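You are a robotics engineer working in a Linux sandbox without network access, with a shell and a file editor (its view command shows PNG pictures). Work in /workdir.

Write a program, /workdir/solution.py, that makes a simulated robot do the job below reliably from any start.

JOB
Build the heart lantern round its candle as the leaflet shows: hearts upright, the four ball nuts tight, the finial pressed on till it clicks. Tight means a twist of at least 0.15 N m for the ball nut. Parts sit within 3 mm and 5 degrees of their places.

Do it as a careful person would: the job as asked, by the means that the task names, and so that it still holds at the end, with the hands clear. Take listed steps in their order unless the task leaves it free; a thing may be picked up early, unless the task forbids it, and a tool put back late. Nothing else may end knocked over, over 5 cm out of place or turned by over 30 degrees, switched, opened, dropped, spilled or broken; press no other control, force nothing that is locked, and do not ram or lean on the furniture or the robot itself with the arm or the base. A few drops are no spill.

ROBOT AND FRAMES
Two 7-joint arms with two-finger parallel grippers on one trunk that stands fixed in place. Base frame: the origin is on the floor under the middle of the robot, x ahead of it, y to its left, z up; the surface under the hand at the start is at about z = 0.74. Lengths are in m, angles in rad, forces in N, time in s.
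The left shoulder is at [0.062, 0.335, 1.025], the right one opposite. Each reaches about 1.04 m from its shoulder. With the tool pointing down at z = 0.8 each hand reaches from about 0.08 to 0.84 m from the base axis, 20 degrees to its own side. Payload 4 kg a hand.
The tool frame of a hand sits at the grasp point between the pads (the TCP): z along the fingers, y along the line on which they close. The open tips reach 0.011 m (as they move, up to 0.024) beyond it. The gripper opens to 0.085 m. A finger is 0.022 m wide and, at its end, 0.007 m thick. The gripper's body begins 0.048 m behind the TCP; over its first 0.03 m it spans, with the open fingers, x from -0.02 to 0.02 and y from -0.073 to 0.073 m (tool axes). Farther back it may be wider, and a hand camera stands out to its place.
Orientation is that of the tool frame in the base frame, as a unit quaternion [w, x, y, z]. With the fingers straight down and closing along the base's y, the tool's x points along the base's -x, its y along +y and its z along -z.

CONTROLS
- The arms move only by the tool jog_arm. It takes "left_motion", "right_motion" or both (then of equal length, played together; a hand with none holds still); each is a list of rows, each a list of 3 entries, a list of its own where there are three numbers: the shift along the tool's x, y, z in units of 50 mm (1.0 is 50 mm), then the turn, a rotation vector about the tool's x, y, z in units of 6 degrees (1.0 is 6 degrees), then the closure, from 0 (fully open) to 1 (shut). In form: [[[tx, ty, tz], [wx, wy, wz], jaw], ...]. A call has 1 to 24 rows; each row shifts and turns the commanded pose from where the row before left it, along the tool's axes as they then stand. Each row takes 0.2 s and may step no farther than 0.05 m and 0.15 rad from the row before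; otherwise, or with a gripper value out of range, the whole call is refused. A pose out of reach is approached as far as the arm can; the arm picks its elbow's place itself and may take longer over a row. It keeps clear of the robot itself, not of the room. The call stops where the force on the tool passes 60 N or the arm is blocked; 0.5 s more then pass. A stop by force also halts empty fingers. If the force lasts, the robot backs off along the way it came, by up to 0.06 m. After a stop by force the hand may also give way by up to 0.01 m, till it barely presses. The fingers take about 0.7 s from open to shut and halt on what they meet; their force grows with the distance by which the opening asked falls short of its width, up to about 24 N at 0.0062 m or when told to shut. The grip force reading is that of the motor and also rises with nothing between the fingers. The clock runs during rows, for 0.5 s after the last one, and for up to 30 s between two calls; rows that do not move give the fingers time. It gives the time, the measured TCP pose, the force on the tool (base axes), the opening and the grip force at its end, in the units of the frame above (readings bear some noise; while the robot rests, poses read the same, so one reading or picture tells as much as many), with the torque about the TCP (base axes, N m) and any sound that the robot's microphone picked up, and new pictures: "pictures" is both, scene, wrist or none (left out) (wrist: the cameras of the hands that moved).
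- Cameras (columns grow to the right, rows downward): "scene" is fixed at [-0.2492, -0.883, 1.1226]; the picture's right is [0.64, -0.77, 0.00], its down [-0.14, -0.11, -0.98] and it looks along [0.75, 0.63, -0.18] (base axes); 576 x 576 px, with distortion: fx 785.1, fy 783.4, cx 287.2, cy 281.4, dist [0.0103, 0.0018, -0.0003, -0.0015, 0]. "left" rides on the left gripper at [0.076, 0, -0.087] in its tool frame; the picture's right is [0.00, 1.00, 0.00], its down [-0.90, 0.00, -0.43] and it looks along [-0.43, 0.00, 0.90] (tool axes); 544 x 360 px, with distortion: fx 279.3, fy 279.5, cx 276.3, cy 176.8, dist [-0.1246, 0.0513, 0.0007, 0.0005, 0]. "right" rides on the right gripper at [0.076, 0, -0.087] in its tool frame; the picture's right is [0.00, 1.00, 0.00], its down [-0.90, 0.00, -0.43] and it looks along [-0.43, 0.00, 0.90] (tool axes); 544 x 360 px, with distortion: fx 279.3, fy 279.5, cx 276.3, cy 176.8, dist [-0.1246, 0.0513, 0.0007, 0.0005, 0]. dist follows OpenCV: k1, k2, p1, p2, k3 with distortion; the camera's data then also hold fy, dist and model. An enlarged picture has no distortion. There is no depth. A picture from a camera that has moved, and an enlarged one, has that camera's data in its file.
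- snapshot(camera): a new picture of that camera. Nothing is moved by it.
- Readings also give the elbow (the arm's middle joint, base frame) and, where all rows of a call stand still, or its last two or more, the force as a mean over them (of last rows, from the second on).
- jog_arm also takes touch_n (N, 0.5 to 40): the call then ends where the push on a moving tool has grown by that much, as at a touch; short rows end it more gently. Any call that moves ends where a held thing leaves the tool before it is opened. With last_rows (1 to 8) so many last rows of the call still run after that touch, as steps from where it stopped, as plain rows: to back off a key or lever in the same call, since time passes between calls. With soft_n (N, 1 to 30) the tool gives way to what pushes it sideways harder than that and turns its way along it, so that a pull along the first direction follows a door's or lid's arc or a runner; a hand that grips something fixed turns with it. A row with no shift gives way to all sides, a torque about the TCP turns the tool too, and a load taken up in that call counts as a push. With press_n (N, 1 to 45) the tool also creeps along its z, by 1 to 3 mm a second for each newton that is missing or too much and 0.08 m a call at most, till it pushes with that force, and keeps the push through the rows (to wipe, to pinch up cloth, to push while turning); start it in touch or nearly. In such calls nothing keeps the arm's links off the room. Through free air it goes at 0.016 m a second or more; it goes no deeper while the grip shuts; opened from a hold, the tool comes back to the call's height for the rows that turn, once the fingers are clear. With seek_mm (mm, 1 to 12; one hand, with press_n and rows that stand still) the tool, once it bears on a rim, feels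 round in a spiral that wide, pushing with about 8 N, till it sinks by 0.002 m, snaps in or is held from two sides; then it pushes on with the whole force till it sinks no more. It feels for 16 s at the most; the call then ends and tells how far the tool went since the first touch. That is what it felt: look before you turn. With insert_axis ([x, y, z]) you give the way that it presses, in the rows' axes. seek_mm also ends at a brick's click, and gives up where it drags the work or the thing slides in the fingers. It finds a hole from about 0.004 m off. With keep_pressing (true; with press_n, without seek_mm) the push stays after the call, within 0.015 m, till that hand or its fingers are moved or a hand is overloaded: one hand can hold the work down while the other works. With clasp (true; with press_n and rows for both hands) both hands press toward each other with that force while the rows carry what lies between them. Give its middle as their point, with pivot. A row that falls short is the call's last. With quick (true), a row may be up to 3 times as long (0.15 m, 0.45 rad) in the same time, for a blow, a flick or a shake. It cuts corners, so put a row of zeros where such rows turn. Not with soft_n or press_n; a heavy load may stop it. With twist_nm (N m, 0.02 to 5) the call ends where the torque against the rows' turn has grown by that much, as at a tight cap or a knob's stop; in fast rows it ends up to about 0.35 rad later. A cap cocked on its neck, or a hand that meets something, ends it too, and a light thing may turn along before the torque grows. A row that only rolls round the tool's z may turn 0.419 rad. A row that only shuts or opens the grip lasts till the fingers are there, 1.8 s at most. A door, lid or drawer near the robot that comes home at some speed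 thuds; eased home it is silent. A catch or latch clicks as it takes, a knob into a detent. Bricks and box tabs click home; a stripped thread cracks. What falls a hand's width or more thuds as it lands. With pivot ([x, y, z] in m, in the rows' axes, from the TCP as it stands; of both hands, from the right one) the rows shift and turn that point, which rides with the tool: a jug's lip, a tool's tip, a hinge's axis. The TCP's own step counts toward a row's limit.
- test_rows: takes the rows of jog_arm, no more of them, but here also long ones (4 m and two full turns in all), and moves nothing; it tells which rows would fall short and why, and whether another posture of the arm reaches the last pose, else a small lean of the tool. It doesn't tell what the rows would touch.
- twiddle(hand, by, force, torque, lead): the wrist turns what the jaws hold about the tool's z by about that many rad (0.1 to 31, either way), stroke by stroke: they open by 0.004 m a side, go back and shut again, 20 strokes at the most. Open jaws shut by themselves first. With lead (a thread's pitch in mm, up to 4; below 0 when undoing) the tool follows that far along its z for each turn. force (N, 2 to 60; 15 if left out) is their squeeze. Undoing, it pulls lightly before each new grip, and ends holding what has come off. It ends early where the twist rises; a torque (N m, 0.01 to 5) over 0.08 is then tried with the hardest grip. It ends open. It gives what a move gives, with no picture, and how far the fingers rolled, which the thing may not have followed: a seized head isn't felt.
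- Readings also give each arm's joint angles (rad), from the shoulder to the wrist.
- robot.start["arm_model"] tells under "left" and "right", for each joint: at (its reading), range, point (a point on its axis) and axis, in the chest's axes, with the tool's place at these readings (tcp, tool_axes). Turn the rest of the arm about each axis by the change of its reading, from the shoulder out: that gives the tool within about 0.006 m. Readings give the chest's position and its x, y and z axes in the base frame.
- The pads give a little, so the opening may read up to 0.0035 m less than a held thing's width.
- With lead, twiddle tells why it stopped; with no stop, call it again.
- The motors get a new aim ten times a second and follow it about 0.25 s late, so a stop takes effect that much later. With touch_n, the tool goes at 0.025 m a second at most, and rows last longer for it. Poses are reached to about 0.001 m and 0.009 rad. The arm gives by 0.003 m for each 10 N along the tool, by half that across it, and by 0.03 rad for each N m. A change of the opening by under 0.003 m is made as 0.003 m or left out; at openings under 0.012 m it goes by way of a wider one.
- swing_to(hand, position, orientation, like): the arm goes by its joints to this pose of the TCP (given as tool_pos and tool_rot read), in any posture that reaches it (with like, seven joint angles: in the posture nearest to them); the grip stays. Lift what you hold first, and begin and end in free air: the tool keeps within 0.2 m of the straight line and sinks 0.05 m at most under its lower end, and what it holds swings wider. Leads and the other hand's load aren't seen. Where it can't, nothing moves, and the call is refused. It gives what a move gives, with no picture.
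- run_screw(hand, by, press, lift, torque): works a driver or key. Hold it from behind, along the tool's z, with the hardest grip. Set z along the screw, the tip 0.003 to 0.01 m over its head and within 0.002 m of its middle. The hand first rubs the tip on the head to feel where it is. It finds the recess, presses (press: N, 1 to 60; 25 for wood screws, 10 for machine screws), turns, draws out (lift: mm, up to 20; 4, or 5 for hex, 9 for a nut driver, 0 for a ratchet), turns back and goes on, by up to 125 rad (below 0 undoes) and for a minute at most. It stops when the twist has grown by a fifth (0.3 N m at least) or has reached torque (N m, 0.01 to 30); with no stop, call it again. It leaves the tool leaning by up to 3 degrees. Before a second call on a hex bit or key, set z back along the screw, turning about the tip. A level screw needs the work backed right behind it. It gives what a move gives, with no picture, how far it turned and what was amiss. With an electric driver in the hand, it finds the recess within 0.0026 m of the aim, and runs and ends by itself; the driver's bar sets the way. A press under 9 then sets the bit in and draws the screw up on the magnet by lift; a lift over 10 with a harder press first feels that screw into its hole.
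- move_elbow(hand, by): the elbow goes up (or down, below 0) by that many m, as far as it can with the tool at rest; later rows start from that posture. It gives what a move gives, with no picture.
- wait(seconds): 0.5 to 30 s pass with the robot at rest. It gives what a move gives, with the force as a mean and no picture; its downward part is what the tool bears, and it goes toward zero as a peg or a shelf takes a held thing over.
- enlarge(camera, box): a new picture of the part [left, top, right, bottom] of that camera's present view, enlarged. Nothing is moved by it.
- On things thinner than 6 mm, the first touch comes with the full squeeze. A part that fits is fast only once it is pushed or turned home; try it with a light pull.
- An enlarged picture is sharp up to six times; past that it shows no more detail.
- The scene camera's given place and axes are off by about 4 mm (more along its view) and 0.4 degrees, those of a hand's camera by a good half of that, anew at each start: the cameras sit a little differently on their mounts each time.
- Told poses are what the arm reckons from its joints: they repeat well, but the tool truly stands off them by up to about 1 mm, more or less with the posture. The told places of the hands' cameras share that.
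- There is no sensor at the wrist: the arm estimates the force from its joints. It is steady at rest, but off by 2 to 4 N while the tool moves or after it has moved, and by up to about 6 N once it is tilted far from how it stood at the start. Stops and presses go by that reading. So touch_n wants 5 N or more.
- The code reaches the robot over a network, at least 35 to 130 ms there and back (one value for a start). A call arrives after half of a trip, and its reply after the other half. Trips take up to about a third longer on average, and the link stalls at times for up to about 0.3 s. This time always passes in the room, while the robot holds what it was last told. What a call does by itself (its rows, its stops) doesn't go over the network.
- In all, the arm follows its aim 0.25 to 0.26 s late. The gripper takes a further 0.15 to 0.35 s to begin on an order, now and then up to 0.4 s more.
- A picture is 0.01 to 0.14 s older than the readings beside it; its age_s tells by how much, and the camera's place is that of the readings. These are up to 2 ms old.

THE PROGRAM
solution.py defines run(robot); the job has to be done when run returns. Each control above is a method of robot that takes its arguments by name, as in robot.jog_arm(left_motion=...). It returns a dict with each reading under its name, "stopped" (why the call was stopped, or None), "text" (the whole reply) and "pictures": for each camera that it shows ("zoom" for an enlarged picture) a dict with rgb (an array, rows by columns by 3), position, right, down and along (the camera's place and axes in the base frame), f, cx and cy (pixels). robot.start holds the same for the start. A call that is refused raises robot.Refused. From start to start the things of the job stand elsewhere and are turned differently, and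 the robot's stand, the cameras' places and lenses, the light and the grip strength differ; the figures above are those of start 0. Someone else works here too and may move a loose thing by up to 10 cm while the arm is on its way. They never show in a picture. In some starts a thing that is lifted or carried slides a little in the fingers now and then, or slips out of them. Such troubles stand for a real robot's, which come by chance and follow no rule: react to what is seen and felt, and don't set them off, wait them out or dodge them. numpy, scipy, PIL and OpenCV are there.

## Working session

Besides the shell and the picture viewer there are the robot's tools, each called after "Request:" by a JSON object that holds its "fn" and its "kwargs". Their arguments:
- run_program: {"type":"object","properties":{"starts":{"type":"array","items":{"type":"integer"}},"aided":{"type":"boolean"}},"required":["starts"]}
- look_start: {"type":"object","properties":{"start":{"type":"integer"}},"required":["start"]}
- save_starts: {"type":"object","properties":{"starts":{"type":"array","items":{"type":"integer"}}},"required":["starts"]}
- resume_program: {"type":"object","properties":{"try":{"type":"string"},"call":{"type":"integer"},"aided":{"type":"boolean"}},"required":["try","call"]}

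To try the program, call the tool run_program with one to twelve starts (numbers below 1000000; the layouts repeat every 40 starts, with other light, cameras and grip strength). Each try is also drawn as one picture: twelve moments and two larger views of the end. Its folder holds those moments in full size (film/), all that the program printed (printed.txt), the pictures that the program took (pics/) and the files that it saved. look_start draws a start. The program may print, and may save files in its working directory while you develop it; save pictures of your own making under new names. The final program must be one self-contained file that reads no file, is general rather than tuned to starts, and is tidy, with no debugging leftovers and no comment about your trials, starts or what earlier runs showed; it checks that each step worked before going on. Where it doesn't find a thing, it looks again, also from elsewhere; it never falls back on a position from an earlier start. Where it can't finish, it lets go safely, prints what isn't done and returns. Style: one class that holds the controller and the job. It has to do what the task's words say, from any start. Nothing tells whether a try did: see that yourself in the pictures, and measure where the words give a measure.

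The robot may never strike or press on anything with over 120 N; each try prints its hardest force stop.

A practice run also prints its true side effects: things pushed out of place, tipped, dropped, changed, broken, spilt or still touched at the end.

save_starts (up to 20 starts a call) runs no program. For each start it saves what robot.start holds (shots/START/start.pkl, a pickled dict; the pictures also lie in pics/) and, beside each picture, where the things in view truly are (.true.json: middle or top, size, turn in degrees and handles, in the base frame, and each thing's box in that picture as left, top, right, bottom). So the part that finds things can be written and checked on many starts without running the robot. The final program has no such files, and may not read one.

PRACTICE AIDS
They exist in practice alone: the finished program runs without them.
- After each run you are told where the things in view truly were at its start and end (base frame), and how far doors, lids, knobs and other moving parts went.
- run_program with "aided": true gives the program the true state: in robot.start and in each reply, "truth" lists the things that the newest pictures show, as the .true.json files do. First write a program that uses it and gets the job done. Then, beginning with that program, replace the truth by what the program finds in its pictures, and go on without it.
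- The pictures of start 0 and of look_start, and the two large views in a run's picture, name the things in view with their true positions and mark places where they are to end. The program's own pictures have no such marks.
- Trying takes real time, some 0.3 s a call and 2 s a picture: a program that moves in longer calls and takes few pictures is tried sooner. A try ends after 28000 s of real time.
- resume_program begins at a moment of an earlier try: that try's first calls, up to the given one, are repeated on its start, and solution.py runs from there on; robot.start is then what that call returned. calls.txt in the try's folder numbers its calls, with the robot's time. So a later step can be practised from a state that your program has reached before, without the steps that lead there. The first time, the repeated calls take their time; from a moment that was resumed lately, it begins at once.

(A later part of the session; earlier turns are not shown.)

```bash
cd /workdir && cat src/50_find.py
```

```text
    # ------------------------------------------------------------ finding things

    def all(self, *kinds):
        return [thing for thing in self.things if thing.kind in kinds]

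    def one(self, kind):
        return self.all(kind)[0]

    def add(self, kind, seat, on=None):
        """Lists a thing; its seat is its pose on what it stands on, or in the room."""
        pose = on.pose @ seat if on else seat
        self.things.append(SimpleNamespace(kind=kind, pose=pose, seat=seat, on=on, grip=None,
                                           built=None, lost=False))

    def put(self, thing, pose):
        """Notes where a thing is, and with it all that stands on it."""
        thing.pose = pose
        for other in self.things:
            if other.on is thing:
                other.pose = pose @ other.seat

    def surface(self, places):
        """The height of the table, a rack, or the lantern's base or roof under these places."""
        height = np.full(np.shape(places)[:-1], TABLE)
        for thing in self.all("post rack", "panel rack", "base", "roof"):
            if thing.kind.endswith("rack") or thing.built and not thing.lost:
                half = SOLIDS[thing.kind][0][1]
                local = (np.asarray(places)[..., :2] - thing.pose[:2, 3]) @ thing.pose[:2, :2]
                height = np.maximum(height, (abs(local) < half[:2]).all(-1) * (thing.pose[2, 3] + 2 * half[2]))
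        return height

    def find(self, kind, views, low, high, count=1):
        """The poses of up to so many things of a kind that rest in an area."""
        stance, yaws = STANCES.get(kind, frame()), np.array(YAWS.get(kind, [0])) * DEG
        others, rows = self.obstacles(), []
        area = np.stack(np.meshgrid(*np.linspace(low, high, 60).T), -1)
        for level in np.unique(self.surface(area)):
            part = area[self.surface(area) == level]
            places, scores, best = self.search(views, OUTLINES[kind], raised(stance, level), yaws,
                                               part.min(0) - 0.015, part.max(0) + 0.015, others)
            good = (scores > MATCH.get(kind, 0.5)) & (self.surface(places) == level)
            rows.append(np.column_stack([places[good], np.full(good.sum(), level), best[good], scores[good]]))
        rows, poses = np.vstack(rows), []
        while len(poses) < count:
            for pose, solid in others:
                rows = rows[distance(rows[:, :3] + 0.008 * UP, pose, solid) > 0.003]
            if not len(rows):
                break
            best = rows[rows[:, 4].argmax()]
            poses.append(frame(best[:3], yaw=best[3]) @ stance)
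            others = [(poses[-1], solid) for solid in SOLIDS.get(kind, [])]
        return poses

    def hover(self, hand, x, y):
        """Goes high over the table, with the camera straight down."""
        self.travel(hand, downward([x, y, 1.11], np.pi, -25.5 * DEG))

    def sweep(self, attempt):
        """Pictures of the whole table, from other places with each attempt."""
        x, shift = ((0.56, 0), (0.48, -0.07), (0.62, -0.04))[attempt]
        views = []
        for hand, ys in (("right", (-0.36, -0.14)), ("left", (0.44, 0.25, 0.06))):
            self.use(hand)
            for y in ys:
                self.hover(hand, x, y + shift)
                views.append(self.look(hand))
        return views

    def survey(self):
        """Finds the table's edge, the racks, the leaflet and all parts, and sets up the cameras."""
        views = []
        for attempt in range(3):
            views += self.sweep(attempt)
            missing = self.take_stock(views)
            if not missing:
                break
        else:
            raise Trouble(f"the {missing} wasn't found")
        for hand in HANDS:
            self.calibrate(hand)
        for view in views:
            view.eye = view.told @ self.mount[view.hand]
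        for rack in self.all("post rack", "panel rack"):
            self.put(rack, self.fit(views, OUTLINES[rack.kind], rack.pose, (5, 5, 0, 0, 0, 2), reach=0.007,
                                    covers=self.obstacles([rack]))[0])

    def take_stock(self, views):
        """Lists the things in these pictures; gives the first kind that is missing."""
        self.things, self.fixtures = [], []
        edge = self.find("table", views, (0.2, -0.02), (0.55, 0.02))
        if not edge:
            return "table"
        self.front = edge[0][0, 3]
        for kind, low, high in (("panel rack", (self.front + 0.12, -0.6), (0.8, -0.15)),
                                ("post rack", (self.front + 0.12, 0.05), (0.8, 0.55)),
                                ("leaflet", (self.front + 0.385, -0.15), (self.front + 0.47, 0.15))):
            poses = self.find(kind, views, low, high)
            if not poses:
                return kind
            self.add(kind, poses[0])
        for y in (-0.087, -0.029, 0.029, 0.087):
            self.add("post", frame([0.1, y, 0.003], yaw=np.pi / 2), self.one("post rack"))
        for x, y, colour in ((0.0675, -0.064, "red"), (0.0675, 0.064, "pink"),
                             (0.1225, 0.064, "red"), (0.1225, -0.064, "pink")):
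            self.add(colour + " panel", frame([x, y, 0.003], yaw=-np.pi / 2), self.one("panel rack"))
        rack, table = self.one("panel rack").pose[:2, 3], ((self.front, -0.55), (0.9, 0.65))
        for kind, count in (("roof", 1), ("base", 1), ("cup", 1), ("candle", 1), ("finial", 1), ("nut", 4)):
            poses = self.find(kind, views, *((rack - 0.1, rack + 0.1) if kind == "roof" else table), count)
            if len(poses) < count:
                return kind
            for pose in poses:
                self.add(kind, pose)
        self.wall = max(0.54, self.one("post rack").pose[1, 3] + 0.28)
        self.fixtures = [(frame([self.front, 0, TABLE]), block((0, 900), (-900, 900), (-50, 0))),
                         (frame([0, self.wall, TABLE]), block((0, 1200), (0, 200), (0, 900)))]
        return None

    def calibrate(self, hand):
        """Finds how the camera sits on the hand, from views of the base from several sides."""
        base = self.one("base")
        self.use(hand)
        for _ in range(3):
            views = []
            for yaw, pitch, shift in ((180, -25, (0.07, 0.03)), (100, 0, (0.02, 0.04)), (180, 0, (0.03, -0.04)),
                                      (260, 0, (0.02, -0.04))):
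                pose = downward(base.pose[:3, 3] + 0.2 * UP, yaw * DEG, pitch * DEG) @ frame([-shift[0], shift[1], 0])
                while self.slack(hand, pose) < 0:
                    pose[:2, 3] -= 0.02 * self.stretch(hand, pose)[:2]
                self.travel(hand, pose)
                views.append(self.look_at(hand, apply(base.pose, square(80, 18))))
            pose, share = self.fit(views, OUTLINES["base"], base.pose, (5, 5, 0, 0, 0, 3), reach=0.007,
                                   covers=self.obstacles([base]), calibrate=True)
            if share > 0.78:
                base.pose = pose
                return
            self.mount[hand] = np.eye(4)
            self.recover(base)
            self.use(hand)
        raise Trouble(f"the {hand} camera couldn't be set up")

    def locate(self, views, kind, pose, yaws, shifts, cell, covers=None):
        """Which of a pose's turns and shifts matches the pictures best: (score, pose)."""
        poses = [frame(pose[:3, 3], turn(yaw * DEG * UP) @ pose[:3, :3]) for yaw in yaws]
        scores = self.match(views, outlines_of(kind, pose), poses, shifts, cell, covers)
        liking = scores - 0.002 / cell * np.linalg.norm(shifts, axis=1) * (covers is not None)
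        k, j = np.unravel_index(liking.argmax(), scores.shape)
        return scores[k, j], frame(shifts[j]) @ poses[k]

    def spot(self, hand, thing, radius=0.012):
        """Looks closely at a thing where it is thought to be, and notes where it is; gives the picture."""
        outlines, play = outlines_of(thing.kind, thing.pose), play_of(thing.kind, thing.pose)
        top, held = np.vstack(outlines[0][0]), self.held[hand]
        view = self.look_at(hand, apply(thing.pose, top), radius + 0.005)
        covers = self.obstacles([thing])
        if held:
            covers += [(view.tool @ held.grip, solid) for solid in SOLIDS[held.kind]]
        cell = np.clip(np.ptp(top, axis=0).max() / 44, 0.5 * MM, 1.2 * MM)
        score, pose = self.locate([view], thing.kind, thing.pose, np.unique(np.arange(-3, 4) * play[5]),
                                  lattice(*[span(radius, cell)] * 2, [0]), cell, covers)
        pose, share = self.fit([view], outlines, pose, play, reach=2.5 * cell, covers=covers)
        if min(score, share) < 0.45:
            thing.lost = True
            raise Trouble(f"the {thing.kind} isn't where it was")
        if thing.on and not (thing.built and thing.kind == "post"):
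            change = pose @ inverse(thing.pose) if thing.kind == "roof" else frame((pose - thing.pose)[:3, 3])
            self.put(thing.on, change @ thing.on.pose)
        self.put(thing, pose)
        return view

    def landmark(self):
        """The part by which the lantern is found: its base or, once that is on, its roof."""
        return self.one("roof" if self.one("roof").built else "base")

    def free_hand(self, place):
        """The empty hand nearest to a place, with the other one out of its way."""
        hand = min(HANDS, key=lambda hand: abs(self.shoulder[hand][1] - place[1]) + bool(self.held[hand]))
        self.use(hand)
        return hand

    def scan(self, thing, place):
        """Poses round about a place at which a thing may be."""
        kind, hand, views = thing.kind, self.free_hand(place), []
        height = thing.pose[2, 3] if thing.built else TABLE + 0.08 * (kind in LYING)
        for dx, dy in ((-0.05, -0.12), (-0.15, 0), (-0.05, 0.12)):
            self.hover(hand, np.clip(place[0] + dx, 0.42, 0.6), np.clip(place[1] + dy, -0.45, 0.44))
            views.append(self.look_at(hand, square(160) + [*place, height]))
        places = lattice(*[span(0.18, 0.003)] * 2, [0])
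        if thing.built:
            pose = frame([*place, height], thing.pose[:3, :3])
            return [self.locate(views, kind, pose, YAWS[kind], places, 0.003)[1]]
        if kind not in LYING:
            return self.find(kind, views, place - 0.16, place + 0.16)
        places[:, :2] += place
        places[:, 2] = self.surface(places)
        places = np.unique(np.vstack([places, np.minimum(places, [9, 9, TABLE + 0.003])]), axis=0)
        for pose, solid in self.obstacles():
            places = places[distance(places + 0.05 * UP, pose, solid) > 0.006]
        stances = [(frame(), UPRIGHT_YAWS[kind])]
        stances += [(lying(kind, slope * DEG), range(0, 360, 4)) for slope in SLOPES.get(kind, ())]
        matches = [self.locate(views, kind, frame([*place, TABLE]) @ stance, yaws, places - [*place, TABLE], 0.003)
                   for stance, yaws in stances]
        poses = [pose for score, pose in sorted(matches, key=lambda match: -match[0])[:2] if score > 0.5]
        return self.fit_red_patch(views, place) + poses if kind in PANELS else poses

    def fit_fallen(self, views, kind, pose, covers):
        """The pose of a fallen thing, which may lie either way round or rolled, and the share of it that was found."""
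        ends = [end for end in (pose, end_for_end(kind, pose)) if tilt_of(end) < 145 * DEG]
        if kind in PANELS:
            starts, play = [pose, *self.fit_red_patch(views, middle_of(kind, pose)[:2, 3])], (5, 5, 5, 4, 4, 4)
        elif kind == "post":
            starts, play = [end @ frame(yaw=roll * DEG) for end in ends for roll in (0, -22, 22)], (5, 5, 5, 7, 7, 12)
        else:
            starts, play = ends, (5, 5, 5, 9, 7, 0)
        pose, share = max((self.fit(views, FALLEN[kind], start, play, middle_of(kind, start), 0.008, covers)
                           for start in starts), key=lambda fit: fit[1])
        in_view = np.mean([self.visible(view, apply(pose, skin(kind)), covers).mean() for view in views])
        return self.mouth_side(views, pose) if kind == "cup" else pose, share * (in_view > 0.4)

    def mouth_side(self, views, pose):
        """Which way round the cup lies, by whether its inner rim shows on the end that is seen best."""
        view, pose = max(product(views, (pose, end_for_end("cup", pose))),
                         key=lambda pair: apply(inverse(pair[1]), pair[0].eye[:3, 3])[2])
        share = self.fit([view], OUTLINES["cup"][1:2], pose, (1, 1, 0, 0, 0, 0), pose, 0.0015)[1]
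        return pose if share > 0.5 else end_for_end("cup", pose)

    def confirm(self, kind, pose):
        """Looks closely from three sides at where a thing may be; gives its pose, or None."""
        cloud, views = apply(pose, skin(kind)), []
        x, y, _ = cloud.mean(0)
        hand, covers = self.free_hand((x, y)), self.obstacles()
        place = [max(x, 0.35), y, max(cloud[:, 2].max() + 0.11, 0.95)]
        for swing in (-1.3, 0, 1.3):
            self.approach(hand, downward(place, np.pi + swing) @ frame([0.02, 0, 0]))
            views.append(self.look_at(hand, cloud, 0.012))
        if fallen(kind, pose):
            pose, share = self.fit_fallen(views, kind, pose, covers)
        if not fallen(kind, pose):
            pose, play = frame(pose[:3, 3], yaw=yaw_of(pose)) if kind in LYING else pose, play_of(kind, pose)
            yaws = np.add.outer(np.arange(-3, 4) * play[5], (0, 90, 180, 270) if kind == "post" else 0)
            score, pose = self.locate(views, kind, pose, np.unique(yaws),
                                      lattice(*[span(0.007, MM)] * 2, span(0.012, 2 * MM)), MM, covers)
            pose, share = self.fit(views, OUTLINES[kind], pose, play + (0, 0, 3, 0, 0, 0), reach=0.003, covers=covers)
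            sink = self.surface(pose[:3, 3]) + (STANCES.get(kind, frame()) - pose)[2, 3]
            pose, share = raised(pose, sink * (abs(sink) < 0.004)), min(score, share)
        twin = any(gap(other.pose, pose)[0] < 0.012 for other in self.things
                   if SOLIDS[other.kind] is SOLIDS[kind] and not other.lost)
        if share < (0.65 if fallen(kind, pose) else 0.5) or twin:
            return None
        return self.face_up(views, kind, pose) if kind in PANELS else pose

    def hunt(self, thing):
        """The pose of a lost thing; it is looked for round about, and then all over the table."""
        last = thing.pose[:2, 3]
        places = sorted(lattice(self.front + np.array([0.1, 0.32]), span(0.44, 0.22)),
                        key=lambda place: np.linalg.norm(place - last))
        for place in [last, *places]:
            for guess in self.scan(thing, place):
                if (pose := self.confirm(thing.kind, guess)) is not None:
                    return pose
        raise Stuck(f"the {thing.kind} wasn't found again")

    def recover(self, thing):
        """Finds a thing again. What has come out of the lantern has to be built in anew."""
        whole = thing is self.landmark() or thing.kind == "base"
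        if thing.built and not whole:
            self.recover(self.landmark())
        thing.lost = True
        pose = self.confirm(thing.kind, thing.pose) if thing.built else None
        if thing.built and whole:
            self.put(self.one("base"), (self.hunt(thing) if pose is None else pose)
                     @ inverse(thing.pose) @ self.one("base").pose)
        elif pose is None:
            self.done = [step for step in self.done if step != thing.built]
            thing.on, thing.built = None, None
            self.put(thing, self.hunt(thing))
        thing.lost = False
```

```bash
cd /workdir && cat src/60_handle.py
```

```text
    # ------------------------------------------------------------ taking and putting

    def holds(self, thing):
        """The tool poses, in the thing's frame, with which it may be taken."""
        level = frame(rotation=thing.pose[:3, :3].T)
        if thing.kind == "base":
            return [frame(yaw=side) @ downward([0, 0.0486, 0.028], yaw) for side in QUARTERS for yaw in (0, np.pi)]
        if thing.kind == "cup" and tilt_of(thing.pose) > 40 * DEG:
            return [frame(0.0145 * UP, yaw=roll) @ frame(rotation=turn([-angle, 0, 0])) @ downward(0.015 * UP, yaw)
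                    for angle, roll, yaw in product(ALL_ROUND[3:13], ALL_ROUND, QUARTERS[1::2])]
        if thing.kind in ("post", "candle") and tilt_of(thing.pose) > 40 * DEG:
            shifts = np.array([0, 0.35, -0.35, 0.7, -0.7]) * LYING[thing.kind][1] * MM
            return [frame(yaw=roll * DEG) @ backed(across(thing.kind, shift, yaw, lean * DEG), abs(roll) * 0.35 * MM)
                    for shift, yaw, lean, roll in product(shifts, QUARTERS[1::2], (0, -12, 12, -24, -36), (0, -14, 14))]
        if thing.kind in PANELS:
            return [frame(0.015 * UP, turn([lean * DEG, 0, 0])) @ downward(height * UP, yaw)
                    for height in (0.1, 0.107) for yaw in (0, np.pi) for lean in sorted(range(-8, 9), key=abs)]
        if thing.kind == "nut":
            height = 0.009 if tilt_of(thing.pose) < 10 * DEG else 0.011
            return [level @ pinch(height, 0.024, yaw, lean * DEG) @ frame([aside, 0, -abs(aside * np.sin(lean * DEG))])
                    for lean in (0, -6, 6, -12, 12, -18, -24, -30, -40) for aside in (0, 0.005, -0.005)
                    for yaw in ALL_ROUND if abs(lean) < 15 or aside <= 0]
        if thing.kind == "finial":
            return [frame(middle * UP) @ level @ pinch(0.007, width, yaw_of(thing.pose) + yaw + flip, lean * DEG)
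                    for middle, width, yaw in FINIAL_WAYS for flip in (0, np.pi) for lean in range(30, -43, -6)]
        height, yaws, leans = {"cup": (0.037, ALL_ROUND, (0, -6, -12)), "candle": (0.066, ALL_ROUND, (0, -6, -12, -18)),
                               "post": (0.14, QUARTERS, (0, -3, -6, -9)), "roof": (0.038, QUARTERS, (0,))}[thing.kind]
        return [downward([0, 0, height], yaw, lean * DEG) for yaw in yaws for lean in leans]

    def cramp(self, thing, pose, hold):
        """How short of room the open hand is on its way to a hold on a thing at this pose."""
        body, tool = self.body(opening(thing.kind, hold)), pose @ hold
        room = self.clearance([backed(tool, way) for way in (0.008, 0.03, 0.06)], body, [thing], 0.008)
        touching = room < MM or self.clearance([raised(tool, MM)], body, [thing], 0.003) < 0.002
        return np.inf if touching else 60 * (0.008 - room)

    def effort(self, hand, thing, pose, holds):
        """How awkward the easiest of these holds is, on a thing at this pose."""
        least = np.inf
        for strain, k in sorted((self.strain(hand, pose @ hold), k) for k, hold in enumerate(holds)
                                if self.reaches(hand, pose @ hold) and self.reaches(hand, raised(pose @ hold, 0.05))):
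            if strain < least:
                least = min(least, strain + self.cramp(thing, pose, holds[k]))
        return least

    def plan(self, hand, thing, goals, holds=None):
        """The best way to take a thing so that it can be put at one of the goals: (merit, hold, goal)."""
        best, middle = (-np.inf, None, None), thing.pose @ frame(skin(thing.kind).mean(0))
        for hold in holds or self.holds(thing):
            pose, grip = thing.pose @ hold, settled(thing.kind, hold)
            if not (self.reaches(hand, pose) and self.reaches(hand, self.lifted(thing, pose))):
                continue
            merit = (-self.strain(hand, pose) - 2 * (np.pi - tilt_of(pose)) - 3 * apart(pose, middle)
                     - 50 * abs(girth(thing.kind, hold) - 0.035) * (thing.kind == "finial"))
            if merit < best[0]:
                continue
            merit -= self.cramp(thing, thing.pose, hold)
            for strain, k in sorted((self.strain(hand, goal @ grip), k) for k, goal in enumerate(goals)
                                    if self.reaches(hand, raised(goal @ grip, 0.02))):
                if merit - strain > best[0] and (total := merit - strain - self.cramp(thing, goals[k], grip)) > best[0]:
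                    best = (total, hold, goals[k])
        return best

    @staticmethod
    def lifted(thing, pose):
        """The tool pose at which a thing is free of what it stood in."""
        if thing.kind in PANELS:
            return backed(pose, 0.03)
        return raised(pose, 0.016 if thing.kind == "post" else 0.012)

    def settle(self, hand, pose):
        if gap(self.aim[hand], pose)[0] < 0.006 and gap(self.aim[hand], pose)[1] < 5 * DEG:
            self.move(hand, pose, rest=1)
        else:
            self.travel(hand, pose)

    def feel(self, hand, goal, force=8.0):
        """Moves straight toward the goal till something is touched; gives the distance left."""
        self.move(hand, goal, step=0.005, touch_n=force)
        return np.linalg.norm(self.tool(hand)[:3, 3] - goal[:3, 3])

    def grasp(self, hand, thing, goals, holds=None):
        """Finds the thing, comes down on it and shuts the fingers; gives the goal that suits the grip."""
        holds = holds or self.holds(thing)
        for _ in range(4):
            _, hold, goal = self.plan(hand, thing, goals, holds)
            if hold is None:
                raise Trouble(f"there is no room or reach to take the {thing.kind}")
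            width, spread, before = girth(thing.kind, hold), opening(thing.kind, hold), thing.pose
            over = -apply(inverse(hold), skin(thing.kind))[:, 2].min()
            self.jaw[hand] = 1 - spread / OPENING
            aside = frame([0, 0.03 * (thing.kind in PANELS), 0])
            self.settle(hand, backed(thing.pose @ hold, max(over + 0.035, 0.06)) @ aside)
            self.spot(hand, thing)
            if apart(before, thing.pose) > 0.005:
                continue
            pose = thing.pose @ hold
            self.follow(hand, [self.leaned(hand, backed(pose, max(over + way, 0.025))) for way in (0.034, 0.028)])
            if self.feel(hand, pose) < 0.003 and abs(self.set_jaw(hand, 0) - width + 0.0015) < 0.003:
                thing.grip = inverse(settled(thing.kind, inverse(thing.pose) @ self.tool(hand)))
                self.held[hand] = thing
                return goal
            self.release(hand, spread)
            holds = [other for other in holds if gap(other, hold)[1] > 20 * DEG] or holds
        raise Trouble(f"the {thing.kind} couldn't be taken")

    def release(self, hand, spread=None):
        """Opens the fingers and draws the hand back."""
        self.set_jaw(hand, spread or opening(self.held[hand].kind, inverse(self.held[hand].grip)))
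        self.held[hand] = None
        self.follow(hand, [self.leaned(hand, backed(self.aim[hand], way)) for way in np.linspace(0.01, 0.05, 4)])

    def take(self, hand, thing, goals, holds=None):
        """Grasps a thing and draws it from where it stands; gives the goal that suits the grip."""
        self.use(hand)
        goal = self.grasp(hand, thing, goals, holds)
        thing.on = None
        self.move(hand, self.lifted(thing, self.aim[hand]), step=0.006)
        return goal

    def carry(self, hand, pose):
        """Brings the held thing to a pose."""
        self.settle(hand, pose @ inverse(self.held[hand].grip))

    def sight(self, hand, slides=None, more=()):
        """How the held thing lies in the fingers, in which it may have slid or swung: (grip, share seen)."""
        thing, cell = self.held[hand], 0.6 * MM
        outlines = [*(PANEL_ENDS[np.sign(thing.grip[0, 0])] if thing.kind in PANELS else OUTLINES[thing.kind]), *more]
        cloud = np.vstack([cloud for clouds, _, _ in outlines for cloud in clouds])
        view, covers = self.look_at(hand, apply(self.tool(hand) @ thing.grip, cloud), 0.012), self.obstacles()
        swing, shift, sink = slides or SLIDES.get(thing.kind, (9, 2.4, 20))
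        swings = span(swing * DEG, 1.2 * DEG)
        poses = [view.tool @ frame(rotation=turn([0, angle, 0])) @ thing.grip for angle in swings]
        aside, down = lattice(span(shift * MM, cell), np.arange(-5, sink * MM / cell) * cell).T
        shifts = np.outer(aside, view.tool[:3, 0]) - np.outer(down, UP)
        scores = (self.match([view], outlines, poses, shifts, cell, covers)
                  - np.outer(abs(swings), 0.7 + 300 * abs(down) * (sink < 30))
                  - 25 * abs(aside) / shift - 50 * abs(down) / sink)
        k, j = np.unravel_index(scores.argmax(), scores.shape)
        play = (shift, 0.7, 2, *np.multiply((0.7, 2, 0.7), swing > 0))
        still, slid = (self.fit([view], outlines, start, play, view.tool, 0.002, covers)
                       for start in (view.tool @ thing.grip, frame(shifts[j]) @ poses[k]))
        pose, share = still if still[1] > slid[1] - 0.03 else slid
        return inverse(view.tool) @ pose, share

    def inspect(self, hand, **options):
        """Notes how the held thing lies in the fingers; gives its pose."""
        thing = self.held[hand]
        grip, share = self.sight(hand, **options)
        if share < (0.7 if thing.kind in PANELS else 0.4):
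            raise Trouble(f"the {thing.kind} isn't seen in the fingers")
        thing.grip = grip
        return self.seen[hand] @ grip

    def set_down(self, hand, goal):
        """Stands the held thing on a surface."""
        thing = self.held[hand]
        self.carry(hand, raised(goal, 0.02))
        self.feel(hand, raised(goal, -0.006) @ inverse(thing.grip), 5)
        thing.pose = goal
        self.release(hand)

    def line_up(self, hand, goal, height):
        """Turns the held thing, so high over the goal, as the goal asks; gives the aim that brings it there."""
        thing = self.held[hand]
        for _ in range(3):
            pose = self.inspect(hand)
            if gap(pose, goal)[1] < 0.7 * DEG:
                break
            self.move(hand, raised(goal, height) @ inverse(thing.grip), step=0.005, rest=1)
        lever = pose[:3, 3] - (pose @ inverse(thing.grip))[:3, 3]
        return frame(goal[:3, 3] - lever, self.aim[hand][:3, :3])

    def steer(self, hand, goal, home, heights, tolerance):
        """Lowers the held thing through these heights till a picture has it right over the goal;
        gives the aim that takes it from there to the goal."""
        for _ in range(4):
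            self.follow(hand, [raised(home, height) for height in heights], rest=1)
            miss = apply(inverse(goal), (self.look(hand).tool @ self.held[hand].grip)[:3, 3])
            home = raised(self.aim[hand], -miss[2])
            if (abs(miss[:2]) < tolerance).all():
                break
            home = frame(goal[:3, :2] @ -miss[:2] * 0.7) @ home
        return home

    def insert(self, hand, seat, depth, force):
        """Pushes the held thing into its seat (a pose in the base's frame), which is so deep."""
        thing, base = self.held[hand], self.one("base")
        for _ in range(4):
            self.carry(hand, raised(base.pose @ seat, depth + 0.012))
            if thing.kind != "roof":
                self.spot(hand, self.landmark())
            home = self.line_up(hand, base.pose @ seat, depth + 0.012)
            self.move(hand, raised(home, depth + 0.004), step=0.005)
            self.feel(hand, raised(home, -0.002 if thing.kind == "post" else -0.006), force)
            if thing.kind == "finial" and self.tool(hand)[2, 3] > home[2, 3] + 0.003:
                self.follow(hand, [self.aim[hand]], rest=2, press_n=10, seek_mm=4)
            if self.tool(hand)[2, 3] < home[2, 3] + 0.003:
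                self.build_in(thing, seat)
                return
            self.move(hand, raised(home, depth + 0.012), step=0.006)
        raise Trouble(f"the {thing.kind} didn't go into its seat")

    def seated(self, kind, corner):
        """The post or nut at a corner of the lantern."""
        return min((thing for thing in self.all(kind) if thing.built),
                   key=lambda thing: np.linalg.norm(thing.seat[:2, 3] / MM - CORNERS[corner]))

    def build_in(self, thing, seat):
        """Notes that a thing is part of the lantern, and by which step."""
        thing.on, thing.seat, thing.built = self.one("base"), seat, self.step
        thing.pose = thing.on.pose @ seat
```

```bash
cd /workdir && cat src/70_job.py
```

```text
    # ------------------------------------------------------------ making room

    def choose_site(self):
        """A place between the racks where both hands reach over the whole lantern."""
        racks = [(rack.pose, SOLIDS[rack.kind][0]) for rack in self.all("post rack", "panel rack")]

        def merit(site):
            rim = apply(site, filling(SOLIDS["base"][0]))
            room = min(distance(rim, *rack).min() for rack in racks)
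            reach = min(self.slack(hand, downward(apply(site, [0.055, y, 0.29])))
                        for hand, y in (("left", -0.055), ("right", 0.055)))
            return 4 * min(room, 0.02) + min(reach, 0.02) - 0.05 * apart(site, self.one("base").pose)

        return max((frame([x, y, TABLE]) for x in max(self.front + 0.08, 0.49) + np.arange(8) * 0.01
                    for y in np.arange(-12, 13) * 0.01), key=merit)

    def drag_path(self):
        """Poses of the base from where it is to the site."""
        start = self.one("base").pose
        return [frame(start[:3, 3] + part * (self.site - start)[:3, 3], yaw=(1 - part) * yaw_of(start))
                for part in np.linspace(0, 1, 12)]

    def crowding(self, points):
        """How far points lie inside the room that the base needs on its way and at the site."""
        solid = SOLIDS["base"][0]
        points = np.array(points) * [1, 1, 0] + (TABLE + 0.009) * UP
        way = np.min([distance(points, pose, solid) for pose in self.drag_path()], 0)
        return np.maximum(0.05 - way, 0.075 - distance(points, self.site, solid))

    def free_places(self, thing, hand):
        """Level places on a hand's side of the table, those with the most room round them first."""
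        ys = np.arange(0.1, min(self.wall - 0.125, 0.44), 0.01) if hand == "left" else np.arange(-0.5, 0.1, 0.01)
        places = lattice(np.arange(self.front + 0.06, 0.72, 0.01), ys, [0])
        places[:, 2] = self.surface(places)
        level = np.all([self.surface(places + offset) == places[:, 2] for offset in disc(45, count=12)], 0)
        places = places[level & (self.crowding(places) < -0.02) & (places[:, 2] < TABLE + 0.02)]
        for place in self.shunned:
            places = places[np.linalg.norm(places - place, axis=1) > 0.055]
        racks = self.all("post rack", "panel rack")
        room = np.min([distance(places + 0.01 * UP, other.pose, solid) for other in self.things
                       if not any(other is one for one in (thing, *racks)) for solid in SOLIDS[other.kind]], 0)
        merit = (np.minimum(room, 0.06) + 0.2 * np.minimum(room, 0.15) + places[:, 2]
                 - 0.08 * np.linalg.norm(abs(places[:, :2]) - [0.54, 0.27], axis=1)
                 - np.maximum(places[:, 0] - 0.65, 0))
        places = places[np.argsort(-merit)]
        while len(places):
            yield frame(places[0])
            places = places[np.linalg.norm(places - places[0], axis=1) > 0.055]

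    def shift(self, thing, goals):
        """Moves a thing to one of the goals with the hand that suits it, or at least to their place, however turned."""
        middle = apply(goals[0], skin(thing.kind)).mean(0)
        turned = [frame(middle, yaw=yaw) @ frame(-middle) @ goals[0] for yaw in ALL_ROUND]
        for poses in (goals, [pose for pose in turned if self.roomy(thing, pose)]):
            merit, hand = max((self.plan(hand, thing, poses)[0] + 0.5 * (hand == "left"), hand)
                              for hand in HANDS if not self.held[hand])
            if merit > -np.inf:
                break
        self.set_down(hand, self.take(hand, thing, poses))

    def roomy(self, thing, pose):
        return self.clearance([raised(pose, 0.012)], skin(thing.kind), [thing]) > 0.006

    def put_aside(self, thing):
        """Moves a thing to free ground; what has fallen over is stood up there."""
        kind = thing.kind
        if kind not in LYING or tilt_of(thing.pose) < 40 * DEG:
            return self.shift(thing, self.spreads(thing, STANCES.get(kind, frame()), self.holds(thing)))
        hold = across(kind, min(12, 0.35 * LYING[kind][1]) * MM, -np.pi / 2, -48 * DEG)
        if kind == "cup" and tilt_of(thing.pose) > 130 * DEG:
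            self.turn_over(thing, lying(kind, -np.pi / 2), lying(kind), [end_for_end(kind, frame()) @ hold])
            self.recover(thing)
        self.turn_over(thing, lying(kind), frame(), [hold])

    def spreads(self, thing, stance, *choices, hand="left"):
        """Poses in this stance, on free ground, at which the hand has easy reach and room for a hold of each choice."""
        best = (np.inf, None)
        for _, place in zip(range(10), self.free_places(thing, hand)):
            poses = [place @ frame(yaw=yaw) @ stance for yaw in ALL_ROUND]
            costs = np.array([max(self.effort(hand, thing, pose, holds) for holds in choices)
                              if self.roomy(thing, pose) else np.inf for pose in poses])
            if costs.min() < best[0] - 0.03:
                best = (costs.min(), [pose for pose, cost in zip(poses, costs) if cost < costs.min() + 0.05])
            if best[0] < 0.08:
                break
        if best[1] is None:
            raise Stuck(f"there is no room to put down the {thing.kind}")
        return best[1]

    def stage(self, thing, stance, holds, bearable=0.15):
        """Lays a thing so that the left hand can take it easily with one of the holds."""
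        for _ in range(3):
            effort = self.effort("left", thing, thing.pose, holds)
            poses = effort > bearable and self.spreads(thing, stance, holds)
            if not poses or effort < self.effort("left", thing, poses[0], holds) + 0.15:
                return
            self.shift(thing, poses)

    def turn_over(self, thing, stance, new_stance, holds):
        """Takes a thing with the hand leaning one way, and sets it down with the hand leaning the other way."""
        self.stage(thing, stance, holds)
        self.set_down("left", self.take("left", thing, self.spreads(thing, new_stance, holds), holds))

    # ------------------------------------------------------------ the steps

    def place_base(self):
        """Slides the base to the site, with one finger in its recess."""
        base = self.one("base")
        self.site = self.choose_site()
        for thing in self.all("candle") + self.all("cup", "finial", "nut"):
            if self.crowding([thing.pose[:3, 3]])[0] > 0:
                self.put_aside(thing)
        hand = max(HANDS, key=lambda hand: self.plan(hand, base, [self.site])[0])
        self.use(hand)
        self.grasp(hand, base, [self.site])
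        self.follow(hand, [pose @ inverse(base.grip) for pose in self.drag_path()])
        pose = self.aim[hand] @ base.grip
        base.pose = frame([*pose[:2, 3], TABLE], yaw=yaw_of(pose))
        self.release(hand)
        self.spot(hand, base)
        if apart(base.pose, self.site) > 0.01 or abs(yaw_of(base.pose)) > 6 * DEG:
            raise Trouble("the base didn't slide to its site")
        base.built = self.step

    def fit_part(self, hand, thing, seats, depth, force):
        """Takes a thing, standing it up first if it has fallen over, and pushes it into one of the seats."""
        base = self.one("base")
        if fallen(thing.kind, thing.pose):
            self.put_aside(thing)
            place = thing.pose[:3, 3]
            self.recover(thing)
            if fallen(thing.kind, thing.pose):
                self.shunned.append(place)
                raise Trouble(f"the {thing.kind} fell over again")
        if self.held[hand] is not thing:
            thing.seat = inverse(base.pose) @ self.take(hand, thing, [base.pose @ seat for seat in seats])
        self.insert(hand, thing.seat, depth, force)
        self.release(hand)

    def fit_cup(self):
        self.fit_part("left", self.one("cup"), [frame([0, 0, 0.005], yaw=yaw) for yaw in ALL_ROUND[::2]], 0.013, 10)

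    def fit_candle(self):
        self.fit_part("left", self.one("candle"), [frame([0, 0, 0.009], yaw=yaw) for yaw in ALL_ROUND[::2]], 0.025, 10)

    def fit_post(self, corner):
        post = next(post for post in self.all("post") if not post.built)
        seat = frame([*np.array(CORNERS[corner]) * MM, 0.006], yaw=QUARTERS[corner])
        self.fit_part("left", post, [seat], 0.012, 15)

    def find_grooves(self, hand, side, seat):
        """Where a panel has to go, from close pictures of the two posts, taken with the panel a little aside."""
        base = self.one("base")
        goal = base.pose @ seat
        aside = 0.035 * np.sign(goal[:3, 1] @ (self.shoulder[hand] - goal[:3, 3]))
        self.carry(hand, goal @ frame([0, aside, 0.182], yaw=2 * DEG))
        self.spot(hand, base)
        ends = []
        for corner, groove in ((side, [0.0065, 0, 0]), ((side + 1) % 4, [0, 0.0065, 0])):
            post = self.seated("post", corner)
            self.spot(hand, post, 0.005)
            ends.append(apply(post.pose, groove))
        way, yaw = ends[1] - ends[0], yaw_of(goal)
        return frame([*np.mean(ends, 0)[:2], goal[2, 3]], yaw=yaw + wrap(np.arctan2(way[1], way[0]) - yaw, np.pi))

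    def enter_grooves(self, hand, goal):
        """Brings the panel's foot between the studs and a little way into the grooves; gives the aim that
        takes it home, or None if it caught on a post."""
        panel = self.held[hand]
        self.move(hand, raised(goal, 0.182) @ inverse(panel.grip), step=0.01, rest=1)
        home = self.steer(hand, goal, self.line_up(hand, goal, 0.182), (0.16, 0.15, 0.143, 0.139, 0.136),
                          (0.001, 0.0005))
        short = self.feel(hand, raised(home, 0.122), 6)
        grip, share = self.sight(hand)
        if short < 0.0025 and abs((grip - panel.grip)[0, 3]) < 0.006 and share > 0.55:
            return home
        self.move(hand, raised(home, 0.182), step=0.008)
        return None

    def fit_panel(self, colour, side):
        """Slides a panel, its hearts upright, down the grooves of the two posts on one side."""
        base, panel = self.one("base"), next(panel for panel in self.all(colour + " panel") if not panel.built)
        seat = frame(yaw=QUARTERS[side]) @ frame([0, -0.055, 0.018])
        seats = [seat, seat @ frame(yaw=np.pi)] if colour == "red" else [seat]
        if not any(thing is panel for thing in self.held.values()):
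            if fallen(panel.kind, panel.pose):
                self.lift_by_rim(panel)
            else:
                self.take("right", panel, [base.pose @ seat for seat in seats])
        hand = "left" if self.held["left"] is panel else "right"
        self.use(hand)
        while fallen(panel.kind, panel.pose):
            self.walk_round(hand)
        panel.seat = min(seats, key=lambda seat: self.strain(hand, base.pose @ seat @ inverse(panel.grip)))
        for _ in range(4):
            home = self.enter_grooves(hand, self.find_grooves(hand, side, panel.seat))
            if home is None:
                continue
            self.feel(hand, raised(home, -0.009), 10)
            if self.tool(hand)[2, 3] < home[2, 3] + 0.007:
                self.build_in(panel, panel.seat)
                self.release(hand)
                return
            self.move(hand, raised(home, 0.182), step=0.008)
        raise Stuck(f"a {colour} panel didn't go into its grooves")

    def fit_roof(self):
        """The roof hides the lantern from the hand that holds it, so an empty hand looks first."""
        base, hand = self.one("base"), "left" if self.held["right"] else "right"
        self.use(hand)
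        self.travel(hand, downward(apply(base.pose, [0.02, np.copysign(0.08, self.shoulder[hand][1]), 0.2]), np.pi))
        self.spot(hand, base)
        self.use("right")
        self.fit_part("right", self.one("roof"), [frame([0, 0, 0.148])], 0.015, 10)
```

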